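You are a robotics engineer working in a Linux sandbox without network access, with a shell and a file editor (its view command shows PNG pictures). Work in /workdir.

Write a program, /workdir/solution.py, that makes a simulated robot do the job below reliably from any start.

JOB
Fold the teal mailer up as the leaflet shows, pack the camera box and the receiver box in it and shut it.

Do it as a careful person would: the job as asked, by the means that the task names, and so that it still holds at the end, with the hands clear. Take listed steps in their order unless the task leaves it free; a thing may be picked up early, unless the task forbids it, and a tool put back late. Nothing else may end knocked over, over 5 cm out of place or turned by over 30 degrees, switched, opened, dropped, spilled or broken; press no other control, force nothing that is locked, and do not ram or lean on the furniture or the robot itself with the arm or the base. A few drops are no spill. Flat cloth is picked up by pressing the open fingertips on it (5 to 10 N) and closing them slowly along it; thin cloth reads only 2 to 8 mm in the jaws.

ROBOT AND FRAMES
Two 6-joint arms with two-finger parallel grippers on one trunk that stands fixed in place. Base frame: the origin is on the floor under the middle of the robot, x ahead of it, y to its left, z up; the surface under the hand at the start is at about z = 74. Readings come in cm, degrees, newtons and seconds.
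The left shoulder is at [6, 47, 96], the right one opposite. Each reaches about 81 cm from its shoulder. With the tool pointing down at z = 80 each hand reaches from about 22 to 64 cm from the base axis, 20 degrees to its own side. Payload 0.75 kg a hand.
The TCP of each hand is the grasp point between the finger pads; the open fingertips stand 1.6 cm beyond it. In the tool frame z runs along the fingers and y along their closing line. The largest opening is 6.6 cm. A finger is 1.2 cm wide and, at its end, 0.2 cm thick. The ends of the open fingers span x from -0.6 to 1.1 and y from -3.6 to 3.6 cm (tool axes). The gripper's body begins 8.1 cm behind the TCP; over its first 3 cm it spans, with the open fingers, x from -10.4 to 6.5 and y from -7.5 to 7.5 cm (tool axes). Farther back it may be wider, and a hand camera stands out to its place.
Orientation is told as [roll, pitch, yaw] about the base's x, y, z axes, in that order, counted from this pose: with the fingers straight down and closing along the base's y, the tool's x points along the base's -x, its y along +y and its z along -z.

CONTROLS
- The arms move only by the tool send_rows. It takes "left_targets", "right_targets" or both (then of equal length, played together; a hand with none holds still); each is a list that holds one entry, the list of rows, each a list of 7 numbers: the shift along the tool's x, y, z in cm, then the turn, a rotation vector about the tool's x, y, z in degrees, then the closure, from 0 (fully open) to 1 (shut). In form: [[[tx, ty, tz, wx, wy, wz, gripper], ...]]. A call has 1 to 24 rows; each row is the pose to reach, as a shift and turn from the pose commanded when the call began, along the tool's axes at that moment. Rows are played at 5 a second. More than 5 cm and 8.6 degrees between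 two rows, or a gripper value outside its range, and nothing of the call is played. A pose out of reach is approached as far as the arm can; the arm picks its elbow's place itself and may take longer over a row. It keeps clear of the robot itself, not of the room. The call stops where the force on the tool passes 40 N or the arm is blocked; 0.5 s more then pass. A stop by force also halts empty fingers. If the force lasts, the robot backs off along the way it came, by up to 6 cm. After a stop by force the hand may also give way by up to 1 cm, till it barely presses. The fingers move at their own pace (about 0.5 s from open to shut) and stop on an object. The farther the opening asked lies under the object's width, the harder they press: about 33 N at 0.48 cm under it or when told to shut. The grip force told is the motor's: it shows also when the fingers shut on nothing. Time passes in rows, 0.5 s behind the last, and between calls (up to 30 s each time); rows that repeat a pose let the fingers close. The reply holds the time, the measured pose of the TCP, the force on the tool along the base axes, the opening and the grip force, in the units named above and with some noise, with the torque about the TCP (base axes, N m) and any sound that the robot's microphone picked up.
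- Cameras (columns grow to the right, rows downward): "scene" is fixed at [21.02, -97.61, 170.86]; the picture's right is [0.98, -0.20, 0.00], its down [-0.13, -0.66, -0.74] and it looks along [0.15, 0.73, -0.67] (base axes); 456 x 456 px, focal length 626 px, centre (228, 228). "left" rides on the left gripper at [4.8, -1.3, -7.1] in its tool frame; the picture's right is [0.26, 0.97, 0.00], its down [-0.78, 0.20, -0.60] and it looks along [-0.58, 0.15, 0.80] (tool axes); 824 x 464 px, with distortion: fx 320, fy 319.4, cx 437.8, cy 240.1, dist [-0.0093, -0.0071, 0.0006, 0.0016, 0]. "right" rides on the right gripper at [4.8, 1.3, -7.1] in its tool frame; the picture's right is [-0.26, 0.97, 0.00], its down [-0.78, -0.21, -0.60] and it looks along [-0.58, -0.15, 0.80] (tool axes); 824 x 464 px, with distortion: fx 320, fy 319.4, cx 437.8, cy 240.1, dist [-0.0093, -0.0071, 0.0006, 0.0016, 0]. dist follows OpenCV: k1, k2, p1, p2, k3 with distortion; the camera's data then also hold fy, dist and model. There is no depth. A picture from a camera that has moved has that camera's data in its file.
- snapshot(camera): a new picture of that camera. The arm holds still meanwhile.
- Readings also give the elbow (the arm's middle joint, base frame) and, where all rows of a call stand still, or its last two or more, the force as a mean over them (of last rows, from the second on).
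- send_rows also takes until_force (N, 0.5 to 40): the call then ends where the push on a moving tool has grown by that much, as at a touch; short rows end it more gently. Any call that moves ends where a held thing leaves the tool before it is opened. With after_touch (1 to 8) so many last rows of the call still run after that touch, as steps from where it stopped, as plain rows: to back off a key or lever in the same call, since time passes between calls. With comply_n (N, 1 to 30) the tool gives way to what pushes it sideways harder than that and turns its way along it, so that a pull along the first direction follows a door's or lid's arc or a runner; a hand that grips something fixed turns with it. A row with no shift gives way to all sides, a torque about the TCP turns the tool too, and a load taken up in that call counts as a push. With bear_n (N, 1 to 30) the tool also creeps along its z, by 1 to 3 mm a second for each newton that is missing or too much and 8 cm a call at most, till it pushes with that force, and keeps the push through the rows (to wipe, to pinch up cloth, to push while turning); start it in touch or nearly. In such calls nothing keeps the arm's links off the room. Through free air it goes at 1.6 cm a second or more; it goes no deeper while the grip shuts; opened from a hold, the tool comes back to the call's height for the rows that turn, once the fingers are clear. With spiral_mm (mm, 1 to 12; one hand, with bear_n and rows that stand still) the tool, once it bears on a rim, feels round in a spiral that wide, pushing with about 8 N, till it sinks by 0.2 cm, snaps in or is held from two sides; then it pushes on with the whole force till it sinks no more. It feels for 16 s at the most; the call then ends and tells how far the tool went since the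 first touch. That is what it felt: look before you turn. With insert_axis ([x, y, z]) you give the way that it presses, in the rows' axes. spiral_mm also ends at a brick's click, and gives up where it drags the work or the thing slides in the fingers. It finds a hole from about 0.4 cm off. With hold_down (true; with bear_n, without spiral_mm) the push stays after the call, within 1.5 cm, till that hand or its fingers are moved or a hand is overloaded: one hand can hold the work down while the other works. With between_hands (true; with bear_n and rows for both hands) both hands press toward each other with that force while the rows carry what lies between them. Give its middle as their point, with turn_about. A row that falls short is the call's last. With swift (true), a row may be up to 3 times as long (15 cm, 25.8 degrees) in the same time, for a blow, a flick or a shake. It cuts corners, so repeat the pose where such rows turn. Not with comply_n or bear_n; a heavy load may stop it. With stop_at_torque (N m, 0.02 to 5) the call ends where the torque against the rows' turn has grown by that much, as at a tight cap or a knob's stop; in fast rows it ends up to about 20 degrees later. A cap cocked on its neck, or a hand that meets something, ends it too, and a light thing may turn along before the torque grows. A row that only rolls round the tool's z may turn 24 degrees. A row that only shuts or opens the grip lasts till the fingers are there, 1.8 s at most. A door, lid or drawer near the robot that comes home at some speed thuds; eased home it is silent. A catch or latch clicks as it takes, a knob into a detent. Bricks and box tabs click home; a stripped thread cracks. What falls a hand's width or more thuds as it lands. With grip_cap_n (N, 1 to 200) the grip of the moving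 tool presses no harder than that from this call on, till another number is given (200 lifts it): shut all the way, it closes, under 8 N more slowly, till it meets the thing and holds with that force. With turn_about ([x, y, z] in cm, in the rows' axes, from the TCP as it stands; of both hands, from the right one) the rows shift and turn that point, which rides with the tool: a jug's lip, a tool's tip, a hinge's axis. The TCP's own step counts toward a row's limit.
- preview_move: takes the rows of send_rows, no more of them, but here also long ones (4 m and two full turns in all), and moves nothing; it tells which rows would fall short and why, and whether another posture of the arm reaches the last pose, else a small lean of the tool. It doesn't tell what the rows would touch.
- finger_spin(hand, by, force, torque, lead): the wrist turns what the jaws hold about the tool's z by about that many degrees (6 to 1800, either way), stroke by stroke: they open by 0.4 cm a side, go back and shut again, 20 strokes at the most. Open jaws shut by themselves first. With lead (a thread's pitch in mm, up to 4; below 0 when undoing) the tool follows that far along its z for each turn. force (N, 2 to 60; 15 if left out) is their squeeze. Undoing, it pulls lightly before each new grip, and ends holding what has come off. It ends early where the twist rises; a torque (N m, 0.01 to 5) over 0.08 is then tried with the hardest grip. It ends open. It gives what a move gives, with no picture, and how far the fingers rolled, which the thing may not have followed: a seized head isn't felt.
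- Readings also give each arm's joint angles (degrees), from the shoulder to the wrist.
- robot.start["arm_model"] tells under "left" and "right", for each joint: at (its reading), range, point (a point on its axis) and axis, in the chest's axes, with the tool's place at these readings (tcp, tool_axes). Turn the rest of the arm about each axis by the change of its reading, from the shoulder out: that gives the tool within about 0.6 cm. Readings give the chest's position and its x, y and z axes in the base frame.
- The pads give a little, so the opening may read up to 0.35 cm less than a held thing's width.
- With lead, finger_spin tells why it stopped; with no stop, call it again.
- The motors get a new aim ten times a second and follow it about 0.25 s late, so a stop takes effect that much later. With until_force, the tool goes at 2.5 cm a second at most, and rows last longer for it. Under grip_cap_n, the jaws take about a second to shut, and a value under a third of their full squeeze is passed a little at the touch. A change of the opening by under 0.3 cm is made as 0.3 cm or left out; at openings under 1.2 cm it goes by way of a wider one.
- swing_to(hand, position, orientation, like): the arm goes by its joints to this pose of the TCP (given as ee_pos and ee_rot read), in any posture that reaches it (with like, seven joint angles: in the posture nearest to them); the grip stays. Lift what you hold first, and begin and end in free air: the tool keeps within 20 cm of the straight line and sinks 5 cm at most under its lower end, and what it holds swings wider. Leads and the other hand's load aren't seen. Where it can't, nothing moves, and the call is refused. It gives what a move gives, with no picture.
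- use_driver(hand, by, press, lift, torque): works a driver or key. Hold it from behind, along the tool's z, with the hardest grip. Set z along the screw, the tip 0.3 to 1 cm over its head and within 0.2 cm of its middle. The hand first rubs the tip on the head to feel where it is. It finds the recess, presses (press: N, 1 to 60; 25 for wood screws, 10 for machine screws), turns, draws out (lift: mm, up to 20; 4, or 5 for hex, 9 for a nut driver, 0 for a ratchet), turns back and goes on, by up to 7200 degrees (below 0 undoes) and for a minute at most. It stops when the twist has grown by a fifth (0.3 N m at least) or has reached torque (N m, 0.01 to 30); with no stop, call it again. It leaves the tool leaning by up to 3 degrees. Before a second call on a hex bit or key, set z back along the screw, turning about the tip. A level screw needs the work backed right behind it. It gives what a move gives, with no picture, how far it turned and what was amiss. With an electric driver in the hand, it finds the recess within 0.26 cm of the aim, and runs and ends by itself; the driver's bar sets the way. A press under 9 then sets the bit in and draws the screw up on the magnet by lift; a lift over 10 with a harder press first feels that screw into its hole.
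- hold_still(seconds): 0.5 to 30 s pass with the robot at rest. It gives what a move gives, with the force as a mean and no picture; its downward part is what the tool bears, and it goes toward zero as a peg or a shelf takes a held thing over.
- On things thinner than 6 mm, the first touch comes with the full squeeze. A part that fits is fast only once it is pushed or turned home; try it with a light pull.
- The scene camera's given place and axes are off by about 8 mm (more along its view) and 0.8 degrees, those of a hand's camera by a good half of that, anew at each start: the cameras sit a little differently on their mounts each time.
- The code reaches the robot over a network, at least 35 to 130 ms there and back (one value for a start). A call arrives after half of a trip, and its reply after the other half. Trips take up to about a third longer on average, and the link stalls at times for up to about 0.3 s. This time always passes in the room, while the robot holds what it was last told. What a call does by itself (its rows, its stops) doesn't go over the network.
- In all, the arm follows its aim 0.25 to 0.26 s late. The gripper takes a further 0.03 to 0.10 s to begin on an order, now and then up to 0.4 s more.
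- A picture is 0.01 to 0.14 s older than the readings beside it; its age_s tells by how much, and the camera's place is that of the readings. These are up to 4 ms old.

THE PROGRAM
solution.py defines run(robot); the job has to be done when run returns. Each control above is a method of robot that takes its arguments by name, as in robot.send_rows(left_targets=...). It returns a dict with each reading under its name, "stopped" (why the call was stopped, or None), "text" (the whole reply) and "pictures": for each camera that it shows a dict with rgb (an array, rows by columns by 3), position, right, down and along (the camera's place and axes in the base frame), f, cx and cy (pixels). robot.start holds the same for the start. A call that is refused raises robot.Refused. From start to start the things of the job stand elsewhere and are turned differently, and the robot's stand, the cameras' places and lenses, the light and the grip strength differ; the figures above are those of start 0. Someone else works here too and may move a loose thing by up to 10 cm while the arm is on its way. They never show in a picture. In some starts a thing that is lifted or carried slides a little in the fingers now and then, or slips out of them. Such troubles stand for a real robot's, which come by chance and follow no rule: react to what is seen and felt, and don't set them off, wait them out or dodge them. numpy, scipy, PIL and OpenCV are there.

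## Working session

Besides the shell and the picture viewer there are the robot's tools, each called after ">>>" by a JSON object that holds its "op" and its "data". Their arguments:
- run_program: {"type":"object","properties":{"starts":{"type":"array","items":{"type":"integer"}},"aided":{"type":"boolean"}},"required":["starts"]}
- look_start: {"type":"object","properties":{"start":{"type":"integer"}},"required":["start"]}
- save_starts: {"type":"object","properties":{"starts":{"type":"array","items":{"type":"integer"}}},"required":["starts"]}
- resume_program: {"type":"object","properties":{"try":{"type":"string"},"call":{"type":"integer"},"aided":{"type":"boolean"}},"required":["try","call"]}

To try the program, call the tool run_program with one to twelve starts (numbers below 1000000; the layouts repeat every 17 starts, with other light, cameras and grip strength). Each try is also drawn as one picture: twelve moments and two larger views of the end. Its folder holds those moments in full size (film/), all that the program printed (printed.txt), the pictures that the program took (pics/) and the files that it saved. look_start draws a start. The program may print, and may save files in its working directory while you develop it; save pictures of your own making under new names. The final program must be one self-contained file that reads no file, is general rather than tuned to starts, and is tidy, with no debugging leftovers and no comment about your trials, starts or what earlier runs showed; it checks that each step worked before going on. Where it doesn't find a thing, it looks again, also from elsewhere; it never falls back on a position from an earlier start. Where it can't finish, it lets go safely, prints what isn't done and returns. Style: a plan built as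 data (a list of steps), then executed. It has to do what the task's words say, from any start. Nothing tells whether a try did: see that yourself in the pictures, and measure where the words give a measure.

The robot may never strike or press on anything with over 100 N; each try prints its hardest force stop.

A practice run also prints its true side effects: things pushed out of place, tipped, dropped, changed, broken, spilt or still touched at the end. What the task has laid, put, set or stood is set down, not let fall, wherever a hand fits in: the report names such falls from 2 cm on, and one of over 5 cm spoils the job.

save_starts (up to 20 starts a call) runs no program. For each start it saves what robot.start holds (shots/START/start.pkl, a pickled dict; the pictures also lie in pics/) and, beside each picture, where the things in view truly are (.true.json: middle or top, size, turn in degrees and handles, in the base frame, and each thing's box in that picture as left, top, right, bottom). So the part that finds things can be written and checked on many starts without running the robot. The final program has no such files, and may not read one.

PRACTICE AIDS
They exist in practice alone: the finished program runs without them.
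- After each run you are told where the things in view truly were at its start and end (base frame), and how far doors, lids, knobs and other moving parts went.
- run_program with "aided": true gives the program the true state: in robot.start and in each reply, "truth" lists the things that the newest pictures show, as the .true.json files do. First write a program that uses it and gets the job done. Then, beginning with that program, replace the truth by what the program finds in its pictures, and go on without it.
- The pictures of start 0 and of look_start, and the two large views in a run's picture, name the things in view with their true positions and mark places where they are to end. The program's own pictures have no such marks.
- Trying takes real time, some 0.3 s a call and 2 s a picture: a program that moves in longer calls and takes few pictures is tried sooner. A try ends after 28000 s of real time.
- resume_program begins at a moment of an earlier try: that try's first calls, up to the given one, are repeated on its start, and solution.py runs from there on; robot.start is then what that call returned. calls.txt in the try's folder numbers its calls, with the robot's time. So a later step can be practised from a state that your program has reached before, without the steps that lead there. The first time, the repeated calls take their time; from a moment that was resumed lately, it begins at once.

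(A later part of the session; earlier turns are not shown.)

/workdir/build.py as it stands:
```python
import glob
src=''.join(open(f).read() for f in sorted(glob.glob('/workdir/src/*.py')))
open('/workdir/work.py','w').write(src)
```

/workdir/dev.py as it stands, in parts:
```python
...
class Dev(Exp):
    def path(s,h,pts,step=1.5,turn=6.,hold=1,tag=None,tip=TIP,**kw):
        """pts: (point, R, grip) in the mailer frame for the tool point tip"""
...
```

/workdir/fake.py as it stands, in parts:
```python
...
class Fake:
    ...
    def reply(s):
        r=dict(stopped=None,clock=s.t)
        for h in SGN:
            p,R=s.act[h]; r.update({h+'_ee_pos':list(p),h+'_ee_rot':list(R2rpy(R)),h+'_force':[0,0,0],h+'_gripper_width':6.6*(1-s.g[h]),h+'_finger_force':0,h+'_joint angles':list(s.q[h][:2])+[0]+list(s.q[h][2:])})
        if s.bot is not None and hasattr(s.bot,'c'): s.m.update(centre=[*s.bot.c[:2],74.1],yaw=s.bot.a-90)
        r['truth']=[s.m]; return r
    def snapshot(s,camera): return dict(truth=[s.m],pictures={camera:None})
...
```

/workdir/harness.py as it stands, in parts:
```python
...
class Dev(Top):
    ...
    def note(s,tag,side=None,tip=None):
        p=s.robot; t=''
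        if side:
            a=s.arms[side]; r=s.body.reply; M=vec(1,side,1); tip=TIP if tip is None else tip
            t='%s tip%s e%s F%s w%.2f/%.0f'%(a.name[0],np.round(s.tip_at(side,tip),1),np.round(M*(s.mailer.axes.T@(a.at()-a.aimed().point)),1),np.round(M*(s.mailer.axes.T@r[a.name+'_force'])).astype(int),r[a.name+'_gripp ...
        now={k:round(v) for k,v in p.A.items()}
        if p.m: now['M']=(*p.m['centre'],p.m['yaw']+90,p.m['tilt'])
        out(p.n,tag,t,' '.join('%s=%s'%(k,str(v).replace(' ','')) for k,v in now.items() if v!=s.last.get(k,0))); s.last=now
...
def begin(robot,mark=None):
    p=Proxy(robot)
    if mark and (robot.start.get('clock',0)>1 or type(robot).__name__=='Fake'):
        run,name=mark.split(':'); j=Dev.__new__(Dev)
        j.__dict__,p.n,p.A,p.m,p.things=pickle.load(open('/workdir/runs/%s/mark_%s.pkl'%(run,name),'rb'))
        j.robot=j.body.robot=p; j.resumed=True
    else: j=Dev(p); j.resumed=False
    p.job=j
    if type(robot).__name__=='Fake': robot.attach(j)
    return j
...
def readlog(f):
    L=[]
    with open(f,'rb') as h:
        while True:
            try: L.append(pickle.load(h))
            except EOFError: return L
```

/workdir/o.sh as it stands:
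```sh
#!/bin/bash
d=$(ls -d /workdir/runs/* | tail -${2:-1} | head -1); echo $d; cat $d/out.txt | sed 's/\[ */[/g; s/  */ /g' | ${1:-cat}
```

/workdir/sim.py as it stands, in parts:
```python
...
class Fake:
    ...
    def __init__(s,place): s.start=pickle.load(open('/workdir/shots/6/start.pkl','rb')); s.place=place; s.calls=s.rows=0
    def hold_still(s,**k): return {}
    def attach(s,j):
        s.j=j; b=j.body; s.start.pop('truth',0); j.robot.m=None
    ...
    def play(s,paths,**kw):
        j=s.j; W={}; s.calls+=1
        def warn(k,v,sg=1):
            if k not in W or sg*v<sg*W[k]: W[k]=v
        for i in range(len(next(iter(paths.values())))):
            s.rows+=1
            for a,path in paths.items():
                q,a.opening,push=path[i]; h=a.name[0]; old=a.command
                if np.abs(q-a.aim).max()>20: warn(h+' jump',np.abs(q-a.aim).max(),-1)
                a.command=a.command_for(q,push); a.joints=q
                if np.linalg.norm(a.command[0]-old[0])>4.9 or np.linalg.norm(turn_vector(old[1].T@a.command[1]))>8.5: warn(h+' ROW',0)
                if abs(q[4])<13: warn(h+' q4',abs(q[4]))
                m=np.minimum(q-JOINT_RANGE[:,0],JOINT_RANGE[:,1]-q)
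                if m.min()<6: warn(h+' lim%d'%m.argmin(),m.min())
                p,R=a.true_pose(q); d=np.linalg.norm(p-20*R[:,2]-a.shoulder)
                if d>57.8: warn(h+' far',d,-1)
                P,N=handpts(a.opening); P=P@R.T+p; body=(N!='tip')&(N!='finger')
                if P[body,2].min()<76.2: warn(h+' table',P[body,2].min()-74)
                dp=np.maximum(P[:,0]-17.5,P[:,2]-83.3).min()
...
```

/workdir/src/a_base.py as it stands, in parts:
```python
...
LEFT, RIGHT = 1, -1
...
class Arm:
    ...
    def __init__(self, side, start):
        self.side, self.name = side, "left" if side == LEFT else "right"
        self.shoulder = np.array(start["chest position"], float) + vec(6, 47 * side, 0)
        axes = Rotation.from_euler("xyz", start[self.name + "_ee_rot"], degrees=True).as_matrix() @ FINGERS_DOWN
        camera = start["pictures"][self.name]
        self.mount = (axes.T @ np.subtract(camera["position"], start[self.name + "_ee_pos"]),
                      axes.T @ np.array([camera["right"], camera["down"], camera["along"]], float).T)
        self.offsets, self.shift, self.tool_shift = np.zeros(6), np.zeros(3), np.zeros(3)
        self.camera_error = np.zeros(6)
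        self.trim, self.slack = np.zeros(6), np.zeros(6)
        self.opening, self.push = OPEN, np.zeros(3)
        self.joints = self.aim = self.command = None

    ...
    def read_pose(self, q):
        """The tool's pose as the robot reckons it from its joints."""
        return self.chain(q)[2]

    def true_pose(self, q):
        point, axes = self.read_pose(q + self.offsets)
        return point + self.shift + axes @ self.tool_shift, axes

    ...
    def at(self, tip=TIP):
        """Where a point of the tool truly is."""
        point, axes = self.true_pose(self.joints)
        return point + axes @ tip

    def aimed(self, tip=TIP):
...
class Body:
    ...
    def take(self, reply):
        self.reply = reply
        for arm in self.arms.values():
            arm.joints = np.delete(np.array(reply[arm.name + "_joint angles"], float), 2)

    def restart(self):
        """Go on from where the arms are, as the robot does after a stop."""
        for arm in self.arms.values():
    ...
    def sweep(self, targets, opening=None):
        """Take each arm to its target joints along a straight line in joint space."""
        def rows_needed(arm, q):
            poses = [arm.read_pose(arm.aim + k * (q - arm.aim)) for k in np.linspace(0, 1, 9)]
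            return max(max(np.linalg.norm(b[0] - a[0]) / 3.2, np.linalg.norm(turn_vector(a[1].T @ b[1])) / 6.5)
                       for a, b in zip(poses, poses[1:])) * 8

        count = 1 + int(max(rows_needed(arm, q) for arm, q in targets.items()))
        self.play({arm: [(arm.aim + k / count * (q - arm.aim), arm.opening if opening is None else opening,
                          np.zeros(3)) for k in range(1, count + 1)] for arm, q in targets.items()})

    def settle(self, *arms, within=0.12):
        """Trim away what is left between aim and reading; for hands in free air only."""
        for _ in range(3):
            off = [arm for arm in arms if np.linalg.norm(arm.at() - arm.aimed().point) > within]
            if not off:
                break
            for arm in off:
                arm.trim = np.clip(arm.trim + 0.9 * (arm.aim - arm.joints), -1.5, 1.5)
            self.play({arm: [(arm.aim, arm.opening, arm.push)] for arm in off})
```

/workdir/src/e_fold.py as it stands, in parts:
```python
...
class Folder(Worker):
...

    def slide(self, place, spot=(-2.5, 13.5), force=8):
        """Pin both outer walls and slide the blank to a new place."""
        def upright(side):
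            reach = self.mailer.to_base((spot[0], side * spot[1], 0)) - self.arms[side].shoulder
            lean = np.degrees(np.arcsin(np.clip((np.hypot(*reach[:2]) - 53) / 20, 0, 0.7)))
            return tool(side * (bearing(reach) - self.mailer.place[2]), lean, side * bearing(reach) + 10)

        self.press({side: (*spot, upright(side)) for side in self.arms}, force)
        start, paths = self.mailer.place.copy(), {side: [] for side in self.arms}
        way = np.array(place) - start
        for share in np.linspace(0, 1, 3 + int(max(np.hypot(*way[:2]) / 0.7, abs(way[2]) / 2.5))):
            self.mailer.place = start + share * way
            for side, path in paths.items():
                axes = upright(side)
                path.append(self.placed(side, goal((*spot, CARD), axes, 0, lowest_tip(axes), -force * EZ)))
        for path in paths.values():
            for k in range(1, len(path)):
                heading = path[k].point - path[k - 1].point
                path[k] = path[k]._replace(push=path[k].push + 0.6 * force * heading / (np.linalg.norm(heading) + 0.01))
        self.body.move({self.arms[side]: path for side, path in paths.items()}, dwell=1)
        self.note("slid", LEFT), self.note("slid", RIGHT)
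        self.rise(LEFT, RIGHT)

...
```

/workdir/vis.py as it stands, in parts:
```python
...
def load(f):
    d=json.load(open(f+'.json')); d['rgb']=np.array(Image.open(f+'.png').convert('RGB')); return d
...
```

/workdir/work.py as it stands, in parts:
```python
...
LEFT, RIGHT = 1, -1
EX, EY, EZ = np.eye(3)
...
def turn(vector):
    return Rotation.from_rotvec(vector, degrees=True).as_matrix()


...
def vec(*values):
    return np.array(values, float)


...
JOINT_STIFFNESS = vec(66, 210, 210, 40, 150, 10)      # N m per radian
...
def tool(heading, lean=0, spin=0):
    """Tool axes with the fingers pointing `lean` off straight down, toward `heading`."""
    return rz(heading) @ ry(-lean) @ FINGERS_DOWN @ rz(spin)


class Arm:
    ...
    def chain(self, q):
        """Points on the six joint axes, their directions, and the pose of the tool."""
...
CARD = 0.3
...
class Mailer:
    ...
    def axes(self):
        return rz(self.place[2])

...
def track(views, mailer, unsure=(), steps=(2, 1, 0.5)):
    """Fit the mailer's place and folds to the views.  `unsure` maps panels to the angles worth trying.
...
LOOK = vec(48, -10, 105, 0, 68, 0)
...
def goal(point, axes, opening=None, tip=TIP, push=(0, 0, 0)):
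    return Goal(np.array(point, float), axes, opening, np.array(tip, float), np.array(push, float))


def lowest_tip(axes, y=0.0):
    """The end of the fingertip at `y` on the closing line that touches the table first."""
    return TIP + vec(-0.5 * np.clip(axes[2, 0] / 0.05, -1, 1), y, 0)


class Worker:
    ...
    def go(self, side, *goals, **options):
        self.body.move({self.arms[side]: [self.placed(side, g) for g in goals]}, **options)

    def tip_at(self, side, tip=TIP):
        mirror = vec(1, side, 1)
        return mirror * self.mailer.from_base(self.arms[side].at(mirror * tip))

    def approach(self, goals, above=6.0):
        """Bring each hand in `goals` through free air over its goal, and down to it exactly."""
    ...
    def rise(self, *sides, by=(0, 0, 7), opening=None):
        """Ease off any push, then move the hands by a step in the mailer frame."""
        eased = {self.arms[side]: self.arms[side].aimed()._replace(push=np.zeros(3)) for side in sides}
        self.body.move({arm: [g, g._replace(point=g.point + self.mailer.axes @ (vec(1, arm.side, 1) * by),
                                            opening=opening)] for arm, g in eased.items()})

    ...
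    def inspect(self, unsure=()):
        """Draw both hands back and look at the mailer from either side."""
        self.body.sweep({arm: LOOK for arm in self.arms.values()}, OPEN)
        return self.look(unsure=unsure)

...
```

>>> {"op": "resume_program", "data": {"try": "027_start6", "call": 43, "aided": true}}

```text
start 6: the program ran to its end; ended at 208 s after 91 calls; force stops 0; side effects: none; picture: runs/031_start6/film.png
truly, at the start (base frame, cm): teal mailer middle [33.6, 1.6, 74.1], turned -104.0 degrees; camera box middle [30.4, 32.8, 75.0], turned 107.0 degrees; teal mailer inside top [34.0, 1.5, 74.3], turned -104.0 degrees; receiver box middle [32.2, -37.0, 74.9], turned 0.0 degrees; teal mailer right wall top middle [29.7, -13.9, 74.1], turned to 0.0 degrees (shut 90.0, open 0.0); teal mailer right outer wall middle [30.5, -10.5, 74.1], turned to -0.0 degrees (shut 90.0, open 0.0); teal mailer right inner wall middle [28.8, -17.2, 74.1], turned to 0.0 degrees (shut 90.0, open 0.0); teal mailer right back ear middle [39.2, -11.7, 74.1], turned to 0.0 degrees (shut 90.0, open 0.0); teal mailer right front ear middle [22.4, -7.4, 74.1], turned to -0.0 degrees (shut 90.0, open 0.0); teal mailer left outer wall middle [36.7, 13.7, 74.1], turned to -0.0 degrees (shut 90.0, open 0.0); teal mailer left front ear middle [28.0, 14.9, 74.1], turned to -0.0 degrees (shut 90.0, open 0.0); teal mailer left wall top middle [37.5, 17.1, 74.1], turned to 0.0 degrees (shut 90.0, open 0.0); teal mailer right lid wing middle [48.0, -12.9, 74.1], turned to 0.0 degrees (shut 90.0, open 0.0); teal mailer back wall middle [42.1, -0.6, 74.1], turned to -0.0 degrees (shut 90.0, open 0.0); teal mailer left inner wall middle [38.4, 20.4, 74.1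], turned to 0.0 degrees (shut 90.0, open 0.0); teal mailer front wall middle [25.1, 3.8, 74.1], turned to 0.0 degrees (shut 90.0, open 0.0)
truly, at the end (base frame, cm): teal mailer middle [40.3, 0.5, 74.2], turned -91.0 degrees; camera box middle [30.4, 32.8, 75.0], turned 107.0 degrees; teal mailer inside top [40.7, 0.5, 74.3], turned -91.0 degrees; receiver box middle [32.2, -37.0, 74.9], turned 0.0 degrees; teal mailer left front ear middle [31.9, 12.2, 74.2], turned to 0.0 degrees (shut 90.0, open 0.0); teal mailer right inner wall middle [40.0, -18.9, 74.4], turned to 1.0 degrees (shut 90.0, open 0.0); teal mailer left inner wall middle [40.7, 19.9, 74.2], turned to -0.3 degrees (shut 90.0, open 0.0); teal mailer left wall top middle [40.6, 16.5, 74.2], turned to 0.0 degrees (shut 90.0, open 0.0); teal mailer right front ear middle [31.5, -10.8, 74.2], turned to 0.2 degrees (shut 90.0, open 0.0); teal mailer right wall top middle [40.1, -15.5, 74.2], turned to 1.1 degrees (shut 90.0, open 0.0); teal mailer left outer wall middle [40.6, 13.0, 74.2], turned to 0.1 degrees (shut 90.0, open 0.0); teal mailer right outer wall middle [40.1, -12.0, 74.2], turned to 0.5 degrees (shut 90.0, open 0.0); teal mailer left back ear middle [48.9, 11.9, 75.4], turned to 0.1 degrees (shut 90.0, open 0.0); teal mailer right back ear middle [48.6, -11.1, 75.4], turned to 0.3 degrees (shut 90.0, open 0.0); teal mailer front wall middle [31.6, 0.7, 74.2], turned to -0.2 degrees (shut 90.0, open 0.0); teal mailer left lid wing middle [56.6, 10.6, 79.8], turned to 24.6 degrees (shut 90.0, open 0.0)
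truly, parts that move: teal mailer right wall top turns from 90 (shut) to 0 (open) degrees: 0 at the start, 0 to 1.1 on the way, 1.1 at the end; teal mailer right outer wall turns from 90 (shut) to 0 (open) degrees: -0 at the start, -0.1 to 2.9 on the way, 0.5 at the end; teal mailer right inner wall turns from 90 (shut) to 0 (open) degrees: 0 at the start, 0 to 1 on the way, 1 at the end; teal mailer right back ear turns from 90 (shut) to 0 (open) degrees: 0 at the start, 0 to 0.3 on the way, 0.3 at the end; teal mailer right front ear turns from 90 (shut) to 0 (open) degrees: -0 at the start, -0 to 0.2 on the way, 0.2 at the end; teal mailer left outer wall turns from 90 (shut) to 0 (open) degrees: -0 at the start, -0.1 to 0.1 on the way, 0.1 at the end; teal mailer left front ear turns from 90 (shut) to 0 (open) degrees: -0 at the start, -0 to 0.1 on the way, 0 at the end; teal mailer left wall top turns from 90 (shut) to 0 (open) degrees: 0 at the start, 0 to 0.6 on the way, 0 at the end
```

```bash
cd /workdir && ./o.sh
```

```text
/workdir/runs/031_start6
49 slid l tip[-2. 13. 0.4] e[0.5 -0.5 0.1] F[8 0 8] w0.00/22 Lt=1 M=(31.3,-0.1,74.2,-3.0,0)
49 slid r tip[-2.7 13.7 0.3] e[-0.2 0.2 -0. ] F[0 -7 8] w0.00/22 
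54 look [30.8 -0.2 -3.2] d [-0.5 -0.1 -0.2] n 337 0.3s
MARK slid call 54 t=0 
60 planted r tip[18.2 14.1 -0. ] e[0.2 0.1 -0.1] F[1 -1 20] w5.28/0 
61 squeezed r tip[18.2 13.9 0.1] e[0.3 0.3 -0. ] F[-7 8 22] w4.69/14 Rw=1 M=(31.5,-0.1,74.2,-4.0,0)
62 roll r tip[18.2 13.9 0.4] e[0.3 0.3 -0.1] F[-7 9 22] w4.69/14 Rw=5
63 roll r tip[18.2 13.7 1. ] e[0.3 0.3 -0.1] F[-4 7 20] w4.69/14 Rw=10
64 rolled r tip[18.7 10.9 1.7] e[0.3 0.3 -0.1] F[-2 8 21] w4.65/13 Rw=30
70 look [30.8 -0.1 -3.3] d [-0.6 -0.1 -0.3] n 336 Rw=7/7 0.2s
76 planted l tip[17.9 13.9 0. ] e[-0.1 -0.1 0. ] F[-5 2 30] w5.39/1 Rw=7 M=(31.4,0.0,74.2,-3.0,0)
77 squeezed l tip[18. 13.7 0.1] e[-0. 0.2 -0.1] F[-11 12 26] w4.76/14 Rw=8 Lw=1 M=(31.7,-0.1,74.2,-2.0,0)
78 roll l tip[18. 13.7 0.4] e[0. 0.2 -0.1] F[-10 10 27] w4.76/14 Lw=4
79 roll l tip[18. 13.6 0.9] e[0. 0.2 -0.1] F[-6 9 24] w4.76/14 Lw=10
80 rolled l tip[18.5 10.9 1.7] e[0. 0.3 -0.1] F[-7 11 27] w4.76/13 Lw=29
86 look [31.3 -0.3 -2.4] d [-0.5 -0.1 -0.4] n 346 Lw=8/8 Rw=7/8 0.3s
MARK wing call 86 t=0 Lw=8 Rw=8
98 in l tip[18. 13. 0.3] e[-0.3 -0. 0.1] F[-6 3 4] w6.54/0 Lw=8 T=1 M=(31.9,-0.1,74.1,-2.0,0)
99 in l tip[18.1 11.6 0.6] e[-0.2 0.4 0.3] F[-6 4 2] w6.58/1 B=1 Lw=18
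100 up l tip[16.2 11.3 6.3] e[-0.3 0.3 -0.3] F[9 -5 -6] w6.58/1 B=16 Lw=39 Lid=8
101 up l tip[11.7 11.7 11.1] e[-0.2 0.6 -0.1] F[9 -4 -6] w6.58/1 B=45 Lw=42
102 up l tip[5.6 11.3 12.9] e[0.1 0.3 0.1] F[8 -2 -5] w6.58/1 Lt=0 B=72 Lw=51
103 out l tip[14.9 17.1 8.4] e[-0.3 0.1 0. ] F[7 -3 -5] w6.54/0 B=29 Lw=25
108 look [31.4 -0.2 -2.5] d [-0.5 -0.1 -0.5] n 278 B=29/29 Lw=24/25 Rw=7/8 0.3s
115 slid l tip[-1.8 13.5 0.4] e[0.7 -0. 0.1] F[-7 5 9] w0.00/22 B=26 M=(38.0,0.1,74.1,-1.0,0)
115 slid r tip[-2.2 13.9 0.2] e[0.3 0.4 -0.1] F[-6 4 8] w0.00/22 
120 look [37.5 0. -1.1] d [-0.5 -0.1 -0.1] n 344 B=25/26 Lw=24/25 Rw=6/8 0.3s
MARK B45 call 120 t=0 B=26 Lid=8 Lw=25 Rw=8
124 planted l tip[-12.4 4.5 0.2] e[-0. 0.1 0.1] F[2 -2 28] w6.16/0 Lid=0
125 squeezed l tip[-12.3 4.6 0.3] e[-0.4 0.1 0.1] F[-7 8 26] w5.67/14 B=25 F=1 M=(37.7,0.1,74.2,-1.0,0)
126 roll l tip[-12.3 4.5 0.7] e[-0.4 0. 0.1] F[-7 8 25] w5.67/13 F=4
127 roll l tip[-12.2 4.6 1.2] e[-0.4 0.1 0.1] F[-6 7 26] w5.63/14 F=10
128 rolled l tip[-8.2 4.1 2.2] e[-0.5 0.1 -0.6] F[-5 1 20] w4.62/0 B=26 F=0 M=(37.6,0.1,74.2,-1.0,0)
134 look [39.8 0.4 -1. ] d [-0.5 -0.1 -0. ] n 386 F=-1/-0 B=24/24 Lw=24/25 Rw=7/8 0.3s
```

```bash
cd /workdir && cat > solution.py <<'E'
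import sys; sys.path.insert(0,'/workdir')
from harness import *
def peel(self, side, edge, outward, axes, depth, angle, d=0.5, bias=0.0):
        edge, outward = vec(*edge, CARD / 2), vec(*outward, 0)
        inner, crease, span = -np.sign(axes[:, 1] @ outward), np.cross(outward, EZ), depth - d
        level = bias - np.degrees(0.27 / span)
        def rolled(roll, width, opening, force, back=0.0, up=0):
            heel = edge - depth * outward + turn(max(roll, 0)*(d>0) * crease) @ (d * outward + (CARD / 2) * EZ)+back*turn(roll*crease)@EZ+up*EZ
            return goal(heel, turn(roll * crease) @ axes, opening, lowest_tip(axes, inner * width / 2), -force * EZ)
        wide, tight, toe,hl = span + 0.45, span - 0.9, lowest_tip(axes, -inner * span / 2), lowest_tip(axes, inner * span / 2)
        self.approach({side: rolled(level, wide, wide, 0, 1.2)})
        self.go(side, rolled(level, wide, wide, 0), rolled(level, wide, wide, 12), step=0.5, dwell=1)
        self.go(side, rolled(level, span, span - 0.3, 12), rolled(level + 0.5, span, span - 0.3, 12),
                rolled(level + 1.5, span, tight, 12), swing=0.25, dwell=1, grip_cap_n=14)
        self.note("squeezed", side, hl)
        for a in (20,30,40,angle):
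            self.go(side, rolled(a, span, tight, 12), swing=4)
            self.note("roll", side, hl)
        self.go(side, rolled(angle, span, tight, 0),dwell=1); self.note("eased", side, hl)
        for b in (.7,1.4,2.5):
            self.go(side, rolled(angle, span, span+.3, 0,b),dwell=1,grip_cap_n=200); self.note("back", side, hl)
            if b==1.4: self.robot.snapshot(camera='right')
        self.rise(side, by=(0, 0, 5)); self.note("up", side, hl)
@guarded
def run(robot):
    j=begin(robot,'031_start6:B45')
    peel(j,LEFT,(-11.9,4.5),(-1,0),tool(-90,10),6.25,48); j.inspect({'front':range(0,40,5)})
    if j.mailer.folds['front']<5:
        peel(j,LEFT,(-10.95,0),(-1,0),tool(-90,10),5.3,48,-0.7); j.inspect({'front':range(0,40,5)})
E
python3 sim.py | grep -v leaflet | cut -c1-150 | tail -3
```

```text
Traceback (most recent call last):
  File "/workdir/sim.py", line 81, in <module>
    F=Fake([float(x) for x in sys.argv[1:4]] or [33.6,1.6,-14]); solution.run(F); print('calls',F.calls,'rows',F.rows)
                                                                 ~~~~~~~~~~~~^^^
  File "/workdir/harness.py", line 74, in run
    try: f(robot)
         ~^^^^^^^
  File "/workdir/solution.py", line 27, in run
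    peel(j,LEFT,(-11.9,4.5),(-1,0),tool(-90,10),6.25,48); j.inspect({'front':range(0,40,5)})
    ~~~~^^^^^^^^^^^^^^^^^^^^^^^^^^^^^^^^^^^^^^^^^^^^^^^^
  File "/workdir/solution.py", line 22, in peel
    if b==1.4: self.robot.snapshot(camera='right')
               ~~~~~~~~~~~~~~~~~~~^^^^^^^^^^^^^^^^
  File "/workdir/harness.py", line 24, in f
    r=getattr(s.r,k)(**kw); s.n+=1; s.see(r)
      ~~~~~~~^^^^^^^
AttributeError: 'Fake' object has no attribute 'snapshot'
```

>>> {"op": "resume_program", "data": {"try": "031_start6", "call": 120, "aided": true}}

```text
start 6: the program ran to its end; ended at 222 s after 28 calls; force stops 1, the hardest at 40 N; side effects: parcel front is still touched; picture: runs/032_start6/film.png
truly, at the start (base frame, cm): teal mailer middle [33.6, 1.6, 74.1], turned -104.0 degrees; camera box middle [30.4, 32.8, 75.0], turned 107.0 degrees; teal mailer inside top [34.0, 1.5, 74.3], turned -104.0 degrees; receiver box middle [32.2, -37.0, 74.9], turned 0.0 degrees; teal mailer right wall top middle [29.7, -13.9, 74.1], turned to 0.0 degrees (shut 90.0, open 0.0); teal mailer right outer wall middle [30.5, -10.5, 74.1], turned to -0.0 degrees (shut 90.0, open 0.0); teal mailer right inner wall middle [28.8, -17.2, 74.1], turned to 0.0 degrees (shut 90.0, open 0.0); teal mailer right back ear middle [39.2, -11.7, 74.1], turned to 0.0 degrees (shut 90.0, open 0.0); teal mailer right front ear middle [22.4, -7.4, 74.1], turned to -0.0 degrees (shut 90.0, open 0.0); teal mailer left outer wall middle [36.7, 13.7, 74.1], turned to -0.0 degrees (shut 90.0, open 0.0); teal mailer left front ear middle [28.0, 14.9, 74.1], turned to -0.0 degrees (shut 90.0, open 0.0); teal mailer left wall top middle [37.5, 17.1, 74.1], turned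 to 0.0 degrees (shut 90.0, open 0.0); teal mailer right lid wing middle [48.0, -12.9, 74.1], turned to 0.0 degrees (shut 90.0, open 0.0); teal mailer back wall middle [42.1, -0.6, 74.1], turned to -0.0 degrees (shut 90.0, open 0.0); teal mailer left inner wall middle [38.4, 20.4, 74.1], turned to 0.0 degrees (shut 90.0, open 0.0); teal mailer front wall middle [25.1, 3.8, 74.1], turned to 0.0 degrees (shut 90.0, open 0.0)
truly, at the end (base frame, cm): teal mailer middle [40.6, 0.1, 74.1], turned -91.0 degrees; camera box middle [30.4, 32.8, 75.0], turned 107.0 degrees; teal mailer inside top [41.0, 0.1, 74.3], turned -91.0 degrees; receiver box middle [32.2, -37.0, 74.9], turned 0.0 degrees; teal mailer front wall middle [31.8, 0.3, 74.1], turned to 0.0 degrees (shut 90.0, open 0.0); teal mailer right front ear middle [31.7, -11.2, 74.2], turned to 0.9 degrees (shut 90.0, open 0.0); teal mailer left front ear middle [32.1, 11.8, 74.2], turned to 0.0 degrees (shut 90.0, open 0.0); teal mailer right outer wall middle [40.4, -12.4, 74.2], turned to 0.4 degrees (shut 90.0, open 0.0); teal mailer left outer wall middle [40.8, 12.6, 74.2], turned to 0.1 degrees (shut 90.0, open 0.0); teal mailer back wall middle [49.1, 0.0, 75.4], turned to 24.1 degrees (shut 90.0, open 0.0); teal mailer right wall top middle [40.3, -15.8, 74.2], turned to 1.0 degrees (shut 90.0, open 0.0); teal mailer left wall top middle [40.8, 16.1, 74.2], turned to 0.0 degrees (shut 90.0, open 0.0); teal mailer right back ear middle [48.8, -11.5, 75.4], turned to 0.4 degrees (shut 90.0, open 0.0); teal mailer right inner wall middle [40.2, -19.3, 74.3], turned to 1.0 degrees (shut 90.0, open 0.0); teal mailer left back ear middle [49.1, 11.5, 75.4], turned to 0.1 degrees (shut 90.0, open 0.0); teal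 mailer left inner wall middle [40.9, 19.6, 74.2], turned to -0.3 degrees (shut 90.0, open 0.0)
truly, parts that move: teal mailer right wall top turns from 90 (shut) to 0 (open) degrees: 0 at the start, 0 to 1.3 on the way, 1 at the end; teal mailer right outer wall turns from 90 (shut) to 0 (open) degrees: -0 at the start, -0.1 to 3.3 on the way, 0.4 at the end; teal mailer right inner wall turns from 90 (shut) to 0 (open) degrees: 0 at the start, 0 to 1.1 on the way, 1 at the end; teal mailer right back ear turns from 90 (shut) to 0 (open) degrees: 0 at the start, 0 to 0.5 on the way, 0.4 at the end; teal mailer right front ear turns from 90 (shut) to 0 (open) degrees: -0 at the start, -0 to 0.9 on the way, 0.9 at the end; teal mailer left outer wall turns from 90 (shut) to 0 (open) degrees: -0 at the start, -0.1 to 0.1 on the way, 0.1 at the end; teal mailer left front ear turns from 90 (shut) to 0 (open) degrees: -0 at the start, -0 to 0.1 on the way, 0 at the end; teal mailer left wall top turns from 90 (shut) to 0 (open) degrees: 0 at the start, 0 to 0.6 on the way, 0 at the end
```

```bash
cd /workdir && ./o.sh
```

```text
/workdir/runs/032_start6
127 squeezed l tip[-6.4 4.8 0.4] e[-0.3 0.3 0.1] F[-3 3 16] w5.53/14 F=1 Lid=0 M=(37.8,0.1,74.2,-1.0,0)
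128 roll l tip[-6.4 4.8 0.3] e[-0.4 0.4 -0.2] F[-5 4 11] w4.97/0 F=0 M=(37.7,0.2,74.1,-1.0,0)
129 roll l tip[-6.4 4.8 0.3] e[-0.4 0.4 -0.3] F[-5 2 10] w4.97/0 
130 roll l tip[-6.5 4.8 0.3] e[-0.5 0.3 -0.3] F[-6 4 11] w4.93/0 
131 roll l tip[-6.4 4.8 0.2] e[-0.6 0.3 -0.5] F[-8 6 11] w4.90/0 M=(37.7,0.2,74.2,-1.0,0)
132 eased l tip[-5.9 4.7 0.6] e[-0. 0.2 0. ] F[-2 3 -1] w4.76/0 Ro=1 M=(38.2,0.2,74.5,0.0,2)
133 back l tip[-5.3 4.5 1.2] e[0. 0. 0.2] F[-5 5 0] w6.05/0 Ro=2 RFe=1 M=(39.2,-0.1,74.6,0.0,2)
134 back l tip[-4.7 4.4 2.1] e[0.1 -0. 0.5] F[-8 7 3] w6.05/0 Rt=1 Ro=3 M=(39.8,-0.2,75.1,0.0,4)
136 back l tip[-3.9 4.4 2.9] e[0.1 -0.1 0.6] F[-8 6 2] w6.05/1 F=-1 M=(40.6,-0.1,75.6,0.0,6)
137 up l tip[-3.9 4.6 7.8] e[0.1 0.1 0.6] F[10 -10 -5] w6.05/0 Ro=0 B=24 M=(40.5,0.2,74.2,-1.0,0)
141 look [39.9 0. -1.2] d [-0.6 -0.2 -0.2] n 384 F=-0/-1 B=23/24 Lw=25/25 Rw=7/8 0.4s
 NOTE 148 stopped in row 8 (left hand) : the force on the tool passed its limit at 40 N (the readings are from after the stop); the commanded
 STOP 148 stopped in row 8 (left hand): the force on the tool passed its limit at 40 N (the readings are from after the stop); the commanded pose is now the measured one
EXC Trouble('a move was cut short: stopped in row 8 (left hand): the force on the tool passed its limit at 40 N (the readings are from after the stop); the commanded pose is now the measured one') [('run', 29), ('peel', 13), ('go', 651), ('move', 260), ('play', 236)]
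```

```bash
cd /workdir && cat > t4.py <<'E'
from harness import *
run,mark=sys.argv[1:3]; lo,hi=map(int,sys.argv[3:5]); h=sys.argv[5]
D=pickle.load(open('runs/%s/mark_%s.pkl'%tuple(mark.split(':')),'rb'))[0]; a=D['arms'][1 if h=='left' else -1]
for e in readlog('runs/%s/log.pkl'%run):
    aim,slack,trim,push,q,F,mv=e['arms'][h]
    if lo<=e['n']<=hi and mv:
        pts,dirs,(p,R)=a.chain(q); J=np.cross(dirs,p+1.57*R[:,2]-pts).T/100
        C=J@np.diag(1/JOINT_STIFFNESS)@J.T*100
        print(e['n'],'q',np.round(q).astype(int),'err',np.round(q-aim,1),'slack',np.round(slack).astype(int),'trim',np.round(trim,1),'push',np.round(push).astype(int),'F',np.round(F).astype(int),'kz %.0f'%(1/C[2,2]))
E
python3 t4.py 032_start6 031_start6:B45 121 150 left | sed 's/\[ */[/g; s/  */ /g'
```

```text
121 q [63 29 93 2 46 -31] err [0.2 0.1 -1.4 0.4 0.4 0.3] slack [1 1 -1 1 -1 -1] trim [0.1 -0.1 -1.1 0.2 0.3 0.2] push [0 0 0] F [-3 4 1] kz 6
122 q [63 37 94 2 37 -33] err [0.2 0.3 -1.4 0.4 0.3 -0.4] slack [1 1 1 1 -1 -1] trim [0.1 -0.1 -1.1 0.2 0.3 0.2] push [0 0 0] F [-1 0 2] kz 6
123 q [63 37 95 2 37 -32] err [0.2 0.3 -0.1 -0.3 -0.1 0.4] slack [1 1 1 1 -1 -1] trim [-0.1 -0.4 0.2 -0.2 0. 0.5] push [0 0 0] F [1 -2 1] kz 7
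124 q [62 37 96 1 37 -32] err [0. 0.3 -0. -0.4 -0.1 0.5] slack [1 1 1 1 -1 -1] trim [-0.4 -0.7 0.3 0.1 0.1 0.1] push [0 0 0] F [0 -2 -1] kz 7
125 q [62 37 96 2 37 -32] err [-0.1 0.3 -0. -0.1 0. 0. ] slack [1 1 1 1 -1 -1] trim [-0.4 -1. 0.3 0.4 0.1 -0.4] push [0 0 0] F [2 -4 -2] kz 7
126 q [62 38 96 2 36 -33] err [-0.1 -0.3 0.4 0.6 0.5 -0.5] slack [1 1 0 1 -1 -1] trim [-0.4 -1. 0.3 0.4 0.1 -0.4] push [0 0 -12] F [-2 2 17] kz 7
127 q [62 38 95 4 38 -34] err [0.3 -0.3 0.5 -0.5 0.4 0.5] slack [-1 1 -1 1 1 -1] trim [-0.4 -1. 0.3 0.4 0.1 -0.4] push [0 0 -12] F [-3 3 16] kz 7
128 q [54 45 81 23 61 -51] err [0.1 -0. 0.6 -0.1 0.3 -0.7] slack [-1 1 -1 1 1 -1] trim [-0.4 -1. 0.3 0.4 0.1 -0.4] push [0 0 -12] F [-5 4 11] kz 7
129 q [51 50 73 28 72 -52] err [0.3 -0.3 1.1 -0.4 -0.3 -0.4] slack [-1 1 -1 1 1 -1] trim [-0.4 -1. 0.3 0.4 0.1 -0.4] push [0 0 -12] F [-5 2 10] kz 7
130 q [48 56 64 32 83 -52] err [0.6 -0.4 1.2 -0.9 -0.4 -0.2] slack [-1 1 -1 1 1 1] trim [-0.4 -1. 0.3 0.4 0.1 -0.4] push [0 0 -12] F [-6 4 11] kz 7
131 q [46 63 55 36 93 -50] err [0.6 -0.2 1.2 -1. -0.4 -0.3] slack [-1 1 -1 1 1 1] trim [-0.4 -1. 0.3 0.4 0.1 -0.4] push [0 0 -12] F [-8 6 11] kz 6
132 q [46 63 54 37 93 -50] err [-0.2 -0. 0.3 0.2 0.3 -0.5] slack [-1 1 -1 1 1 1] trim [-0.4 -1. 0.3 0.4 0.1 -0.4] push [0 0 0] F [-2 3 -1] kz 6
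133 q [45 63 52 37 94 -50] err [-0.1 -0.4 0.6 0.3 -0.2 -0.7] slack [-1 1 -1 0 1 1] trim [-0.4 -1. 0.3 0.4 0.1 -0.4] push [0 0 0] F [-5 5 0] kz 6
134 q [45 63 51 37 95 -50] err [-0.2 -0.9 0.9 0.4 -0.3 -1. ] slack [-1 1 -1 0 1 1] trim [-0.4 -1. 0.3 0.4 0.1 -0.4] push [0 0 0] F [-7 7 3] kz 6
136 q [44 64 47 37 98 -48] err [-0.1 -1. 0.8 0.2 -0.3 -0.6] slack [-1 1 -1 -1 1 1] trim [-0.4 -1. 0.3 0.4 0.1 -0.4] push [0 0 0] F [-8 6 2] kz 6
137 q [44 58 48 37 101 -45] err [-0.2 -1.2 1.2 0.2 -0.5 -0.6] slack [-1 -1 0 1 1 1] trim [-0.4 -1. 0.3 0.4 0.1 -0.4] push [0 0 0] F [9 -10 -5] kz 6
138 q [48 -11 105 0 69 0] err [-0.3 -1.1 0.1 0.2 0.6 -0.3] slack [1 -1 1 -1 -1 1] trim [-0.4 -1. 0.3 0.4 0.1 -0.4] push [0 0 0] F [5 -4 2] kz 8
142 q [61 38 77 2 54 -33] err [-0.3 -0.8 0.3 0.4 0.3 -0.4] slack [1 1 -1 1 -1 -1] trim [-0.4 -1. 0.3 0.4 0.1 -0.4] push [0 0 0] F [-4 7 1] kz 5
143 q [61 44 79 2 46 -34] err [-0.2 -1.2 0.6 0.5 0.3 -0.6] slack [1 1 1 1 -1 -1] trim [-0.4 -1. 0.3 0.4 0.1 -0.4] push [0 0 0] F [0 0 4] kz 5
144 q [61 45 79 2 46 -33] err [-0.2 -0.1 0.6 0.3 -0.1 0. ] slack [1 1 1 1 -1 -1] trim [-0.2 0.1 -0.3 -0. -0.1 0.1] push [0 0 0] F [-3 5 3] kz 6
145 q [61 45 78 2 46 -33] err [-0.1 0.2 -0.2 -0. -0.1 0. ] slack [1 1 1 1 -1 -1] trim [-0.1 0.2 -0.8 -0.3 0. 0.1] push [0 0 0] F [-4 7 2] kz 5
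146 q [61 45 78 1 46 -33] err [0. 0.3 -0.3 -0.1 -0.1 0. ] slack [1 1 1 1 -1 -1] trim [-0. -0. -0.7 -0.3 0.1 0.1] push [0 0 0] F [-1 0 1] kz 5
147 q [61 46 78 2 45 -33] err [-0. 0. -0.4 0.1 0.4 0.1] slack [1 1 0 1 -1 -1] trim [-0. -0. -0.7 -0.3 0.1 0.1] push [0 0 -12] F [-2 5 22] kz 5
148 q [61 47 77 3 47 -35] err [0.6 -0.1 -0.2 -0.4 0.5 -0.3] slack [-1 1 -1 1 1 -1] trim [-0. -0. -0.7 -0.3 0.1 0.1] push [0 0 -12] F [0 -1 5] kz 5
```

```bash
cd /workdir && python3 - <<'E'
s=open('src/a_base.py').read()
s=s.replace('''                arm.trim = np.clip(arm.trim + 0.9 * (arm.aim - arm.joints), -1.5, 1.5)
''','''                lack = arm.aim - arm.joints
                way = np.where(np.abs(lack) > 0.08, np.sign(lack), arm.slack)
                arm.trim, arm.slack = np.clip(arm.trim + 0.9 * lack * (way == arm.slack), -1, 1), way
''')
s=s.replace('''        count = 1 + int(max(rows_needed''','''        for arm in targets:
            arm.trim = np.zeros(6)
        count = 1 + int(max(rows_needed''')
open('src/a_base.py','w').write(s)
E
python3 build.py; cat > solution.py <<'E'
import sys; sys.path.insert(0,'/workdir')
from harness import *
def peel(self, side, edge, outward, axes, depth, angle, d=0.5, bias=0.0,N=12,S=12):
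        edge, outward = vec(*edge, CARD / 2), vec(*outward, 0)
        inner, crease, span = -np.sign(axes[:, 1] @ outward), np.cross(outward, EZ), depth - d
        level = bias - np.degrees(0.27 / span)
        def rolled(roll, width, opening, force, back=0.0, up=0):
            heel = edge - depth * outward + turn(max(roll, 0)*(d>0) * crease) @ (d * outward + (CARD / 2) * EZ)+back*turn(roll*crease)@EZ+up*EZ
            return goal(heel, turn(roll * crease) @ axes, opening, lowest_tip(axes, inner * width / 2), -force * EZ)
        wide, tight = span + 0.45, span - 0.9
        def note(t):
            w=self.body.reply['left_gripper_width']
            self.note(t+' toe %s heel %s'%(self.tip_at(side,lowest_tip(axes,-inner*w/2))[[0,2]],self.tip_at(side,lowest_tip(axes,inner*w/2))[[0,2]]),side)
        self.approach({side: rolled(level, wide, wide, 0, 1.2)}); note('hover')
        if bias==-1:
            self.go(side, rolled(-7, wide, wide, 0,0,1.5),rolled(-7, wide, wide, 0,0,.5),rolled(-7, wide, wide, 6,0,.5),step=.5,dwell=1); note('toe')
            self.go(side, rolled(0, wide, wide, 0,0,1.2),rolled(0, wide, wide, 0),rolled(0, wide, wide, 6),step=.5,dwell=1); note('heel')
            self.go(side, rolled(level, wide, wide, 0, 1.2),dwell=1); self.body.settle(self.arms[side])
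        self.go(side, rolled(level, wide, wide, 0), rolled(level, wide, wide, N), step=0.5, dwell=1); note('planted')
        self.go(side, rolled(level, span, span - 0.3, N),dwell=2, grip_cap_n=S); note('sq1')
        self.go(side, rolled(level + 1.5, span, tight, N), swing=0.25, dwell=1); note('sq2')
        for a in (6,14,24,angle):
            self.go(side, rolled(a, span, tight, N), swing=4,dwell=1); note('roll')
            if self.body.reply['left_finger_force']<3: break
        self.go(side, rolled(a, span, span+.3, 0),rolled(a, span, span+.3, 0,2.5),grip_cap_n=200)
        self.rise(side, by=(0, 0, 5)); note('up')
@guarded
def run(robot):
    j=begin(robot,'031_start6:B45')
    peel(j,LEFT,(-11.9,4.5),(-1,0),tool(-90,10),6.25,36,bias=-1); j.inspect({'front':range(0,40,5)})
    if j.mailer.folds['front']<5:
        peel(j,LEFT,(-11.9,4.5),(-1,0),tool(-90,0),6.25,36,.35,-.5); j.inspect({'front':range(0,40,5)})
E
```

```text
(no output)
```

>>> {"op": "resume_program", "data": {"try": "031_start6", "call": 120, "aided": true}}

```text
start 6: the program ran to its end; ended at 231 s after 35 calls; force stops 0; side effects: none; picture: runs/033_start6/film.png
truly, at the start (base frame, cm): teal mailer middle [33.6, 1.6, 74.1], turned -104.0 degrees; camera box middle [30.4, 32.8, 75.0], turned 107.0 degrees; teal mailer inside top [34.0, 1.5, 74.3], turned -104.0 degrees; receiver box middle [32.2, -37.0, 74.9], turned 0.0 degrees; teal mailer right wall top middle [29.7, -13.9, 74.1], turned to 0.0 degrees (shut 90.0, open 0.0); teal mailer right outer wall middle [30.5, -10.5, 74.1], turned to -0.0 degrees (shut 90.0, open 0.0); teal mailer right inner wall middle [28.8, -17.2, 74.1], turned to 0.0 degrees (shut 90.0, open 0.0); teal mailer right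 back ear middle [39.2, -11.7, 74.1], turned to 0.0 degrees (shut 90.0, open 0.0); teal mailer right front ear middle [22.4, -7.4, 74.1], turned to -0.0 degrees (shut 90.0, open 0.0); teal mailer left outer wall middle [36.7, 13.7, 74.1], turned to -0.0 degrees (shut 90.0, open 0.0); teal mailer left front ear middle [28.0, 14.9, 74.1], turned to -0.0 degrees (shut 90.0, open 0.0); teal mailer left wall top middle [37.5, 17.1, 74.1], turned to 0.0 degrees (shut 90.0, open 0.0); teal mailer right lid wing middle [48.0, -12.9, 74.1], turned to 0.0 degrees (shut 90.0, open 0.0); teal mailer back wall middle [42.1, -0.6, 74.1], turned to -0.0 degrees (shut 90.0, open 0.0); teal mailer left inner wall middle [38.4, 20.4, 74.1], turned to 0.0 degrees (shut 90.0, open 0.0); teal mailer front wall middle [25.1, 3.8, 74.1], turned to 0.0 degrees (shut 90.0, open 0.0)
truly, at the end (base frame, cm): teal mailer middle [38.7, -0.1, 74.2], turned -91.0 degrees; camera box middle [30.4, 32.8, 75.0], turned 107.0 degrees; teal mailer inside top [39.1, -0.1, 74.3], turned -91.0 degrees; receiver box middle [32.2, -37.0, 74.9], turned 0.0 degrees; teal mailer right inner wall middle [38.2, -19.5, 74.2], turned to -0.0 degrees (shut 90.0, open 0.0); teal mailer left inner wall middle [39.1, 19.3, 74.2], turned to -0.0 degrees (shut 90.0, open 0.0); teal mailer left front ear middle [30.3, 11.6, 74.2], turned to 0.1 degrees (shut 90.0, open 0.0); teal mailer right wall top middle [38.2, -16.1, 74.2], turned to 0.4 degrees (shut 90.0, open 0.0); teal mailer left wall top middle [39.1, 15.9, 74.2], turned to 0.5 degrees (shut 90.0, open 0.0); teal mailer right front ear middle [29.7, -11.4, 74.2], turned to 0.2 degrees (shut 90.0, open 0.0); teal mailer left outer wall middle [39.0, 12.4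, 74.2], turned to 0.0 degrees (shut 90.0, open 0.0); teal mailer right outer wall middle [38.3, -12.6, 74.2], turned to 0.1 degrees (shut 90.0, open 0.0); teal mailer right back ear middle [46.7, -11.8, 75.4], turned to 0.2 degrees (shut 90.0, open 0.0); teal mailer left back ear middle [47.3, 11.2, 75.5], turned to 0.2 degrees (shut 90.0, open 0.0); teal mailer right lid wing middle [54.6, -11.0, 79.5], turned to 7.7 degrees (shut 90.0, open 0.0); teal mailer left lid wing middle [54.9, 9.8, 80.1], turned to 24.7 degrees (shut 90.0, open 0.0)
truly, parts that move: teal mailer right wall top turns from 90 (shut) to 0 (open) degrees: 0 at the start, 0 to 0.5 on the way, 0.4 at the end; teal mailer right outer wall turns from 90 (shut) to 0 (open) degrees: -0 at the start, -0 to 0.1 on the way, 0.1 at the end; teal mailer right inner wall turns from 90 (shut) to 0 (open) degrees: 0 at the start, 0 to 0 on the way, -0 at the end; teal mailer right back ear turns from 90 (shut) to 0 (open) degrees: 0 at the start, 0 to 0.2 on the way, 0.2 at the end; teal mailer right front ear turns from 90 (shut) to 0 (open) degrees: -0 at the start, -0 to 0.2 on the way, 0.2 at the end; teal mailer left outer wall turns from 90 (shut) to 0 (open) degrees: -0 at the start, -0 to -0 on the way, 0 at the end; teal mailer left front ear turns from 90 (shut) to 0 (open) degrees: -0 at the start, -0 to 0.1 on the way, 0.1 at the end; teal mailer left wall top turns from 90 (shut) to 0 (open) degrees: 0 at the start, 0 to 0.5 on the way, 0.5 at the end
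```

```bash
cd /workdir && ./o.sh | sed 's/l tip\[[^]]*\]//'
```

```text
/workdir/runs/033_start6
125 hover toe [-12.35 1.09] heel [-6.18 1.47]  e[0.1 -0. -0. ] F[1 -2 -4] w6.19/0 M=(38.0,0.1,74.2,-1.0,0)
126 toe toe [-12.43 0.15] heel [-6.32 0.91]  e[-0.1 0.2 0.1] F[0 0 14] w6.16/0 
127 heel toe [-12.16 0.36] heel [-5.97 0.4 ]  e[0.2 0.1 0.1] F[-2 3 9] w6.19/0 M=(38.0,0.1,74.1,-1.0,0)
131 planted toe [-12.51 0.14] heel [-6.29 0.53]  e[-0.2 -0.1 0.2] F[-6 10 26] w6.23/1 M=(37.9,0.2,74.1,-1.0,0)
132 sq1 toe [-12.51 0.15] heel [-6.95 0.44]  e[-0.7 -0.1 0.2] F[-8 12 28] w5.56/2 
133 sq2 toe [-12.1 0.23] heel [-7.23 0.42]  e[-0.6 -0.2 0.1] F[-7 9 25] w4.87/0 M=(37.8,0.2,74.2,-1.0,0)
134 roll toe [-11.98 0.93] heel [-7.22 0.41]  e[-0.6 -0.1 0. ] F[-7 8 23] w4.79/0 
136 up toe [-11.86 8.29] heel [-5.85 7.66]  e[-0.1 0.4 -0.2] F[1 -2 -4] w6.05/0 Lid=-1 M=(38.4,0.0,74.2,-1.0,0)
140 look [37.8 -0.1 -1.4] d [-0.6 -0.1 -0.4] n 359 F=-0/0 B=25/26 Lw=24/25 Rw=6/8 0.3s
145 hover toe [-12.47 1.17] heel [-5.94 1.53]  e[0. -0.1 0. ] F[-5 7 3] w6.54/0 
146 planted toe [-12.29 0.2 ] heel [-5.76 0.58]  e[0.1 -0.5 0.3] F[-2 2 22] w6.54/0 
147 sq1 toe [-12.24 0.2 ] heel [-6.62 0.47]  e[-0.5 -0.5 0.2] F[-6 8 25] w5.63/1 
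148 sq2 toe [-12.02 0.19] heel [-6.88 0.37]  e[-0.5 -0.4 0.1] F[-5 4 21] w5.14/0 M=(38.3,0.0,74.2,-1.0,0)
149 roll toe [-11.91 0.9 ] heel [-6.86 0.38]  e[-0.5 -0.4 -0. ] F[-5 5 20] w5.08/0 
151 up toe [-11.59 8.14] heel [-5.44 7.5 ]  e[0.1 -0.1 -0.3] F[2 -2 -5] w6.19/0 B=25 M=(38.7,-0.1,74.2,-1.0,0)
155 look [38.1 -0.2 -1.6] d [-0.6 -0.1 -0.6] n 362 F=-0/0 B=25/25 Lw=24/25 Rw=6/8 0.3s
```

```bash
cd /workdir && python3 - <<'E'
s=open('src/a_base.py').read()
s=s.replace('''        point, axes = self.true_pose(self.joints)
        return point + axes @ tip
''','''        point, axes = self.true_pose(self.joints)
        return point + self.rounding + axes @ tip
''')
s=s.replace('''[arm.name + "_joint angles"], float), 2)
''','''[arm.name + "_joint angles"], float), 2)
            arm.rounding = reply[arm.name + "_ee_pos"] - arm.read_pose(arm.joints)[0]
            arm.width, arm.grip = reply[arm.name + "_gripper_width"], reply[arm.name + "_finger_force"]
''')
s=s.replace("self.joints = self.aim = self.command = None","self.joints = self.rounding = self.width = self.grip = self.aim = self.command = None")
open('src/a_base.py','w').write(s)
s=open('src/e_fold.py').read()
a=s.index('    def peel('); b=s.index('    def slide(')
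s=s[:a]+'''    def peel(self, side, edge, outward, axes, depth, angle):
        """Start a flap that lies flat: plant one finger near its crease, squeeze its edge with the
        other, and roll the hand over the planted finger."""
        arm, edge, outward = self.arms[side], vec(*edge, CARD / 2), vec(*outward, 0)
        inner, crease, span = -np.sign(axes[:, 1] @ outward), np.cross(outward, EZ), depth - 0.45
        wide, tight, force = span + 0.5, span - 1.0, 17
        toe, level = lowest_tip(axes, -inner * wide / 2), -np.degrees(CARD / wide)

        def rolled(roll, width, opening, push, back=0.0):
            heel = edge - depth * outward + turn(max(roll, 0) * crease) @ (0.45 * outward + (CARD / 2 + back) * EZ)
            return goal(heel, turn(roll * crease) @ axes, opening, lowest_tip(axes, inner * width / 2), -push * EZ)

        roll = level - 0.8
        self.approach({side: rolled(roll, wide, wide, 0, 1.2)})
        self.go(side, rolled(roll, wide, wide, 0), rolled(roll, wide, wide, force), step=0.5, dwell=1)
        ground = self.tip_at(side, toe)[2]
        self.note("planted %.2f" % ground, side, toe)
        while self.tip_at(side, toe)[2] < ground + 0.025 and roll < level + 2.5:
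            roll += 0.4
            self.go(side, rolled(roll, wide, wide, force))
            self.note("level %.1f %.2f %.2f" % (roll-level, self.tip_at(side, toe)[2], self.tip_at(side, lowest_tip(axes, inner * wide / 2))[2]))
        self.go(side, rolled(roll, span, tight, force), dwell=5, grip_cap_n=8)
        self.note("squeezed", side, lowest_tip(axes, -inner * arm.width / 2))
        for roll in (10, angle):
            self.go(side, rolled(roll, span, tight, force), swing=3)
            self.note("rolled", side)
            if arm.grip < 3:
                break
        self.go(side, rolled(roll, span, span + 0.3, 0), rolled(roll, span, span + 0.3, 0, 2.5), grip_cap_n=200)
        self.rise(side, by=(0, 0, 5))

'''+s[b:]
open('src/e_fold.py','w').write(s)
s=open('harness.py').read()
s=s.replace("j.robot=j.body.robot=p; j.resumed=True","j.robot=j.body.robot=p; j.resumed=True; j.body.take(j.body.reply)")
open('harness.py','w').write(s)
s=open('sim.py').read()
s=s.replace("a.joints=q\n","a.joints=q; a.rounding=0; a.width=a.opening; a.grip=8\n").replace("    def hold_still(s,**k): return {}","    def hold_still(s,**k): return {}\n    snapshot=hold_still")
open('sim.py','w').write(s)
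E
python3 build.py; cat > solution.py <<'E'
import sys; sys.path.insert(0,'/workdir')
from harness import *
@guarded
def run(robot):
    j=begin(robot,'031_start6:B45')
    j.peel(LEFT,(-11.9,4.5),(-1,0),tool(-90,10),6.25,40); j.inspect({'front':range(0,40,5)})
    j.peel(LEFT,(0,22.43),(0,1),tool(0),6.13,48); j.inspect({('inner',1):range(0,40,5)})
    j.peel(RIGHT,(0,22.43),(0,1),tool(0),6.13,48); j.inspect({('inner',-1):range(0,40,5)}); j.mark('peeled')
E
python3 sim.py | tail -3
```

```text
calls 30 rows 207
```

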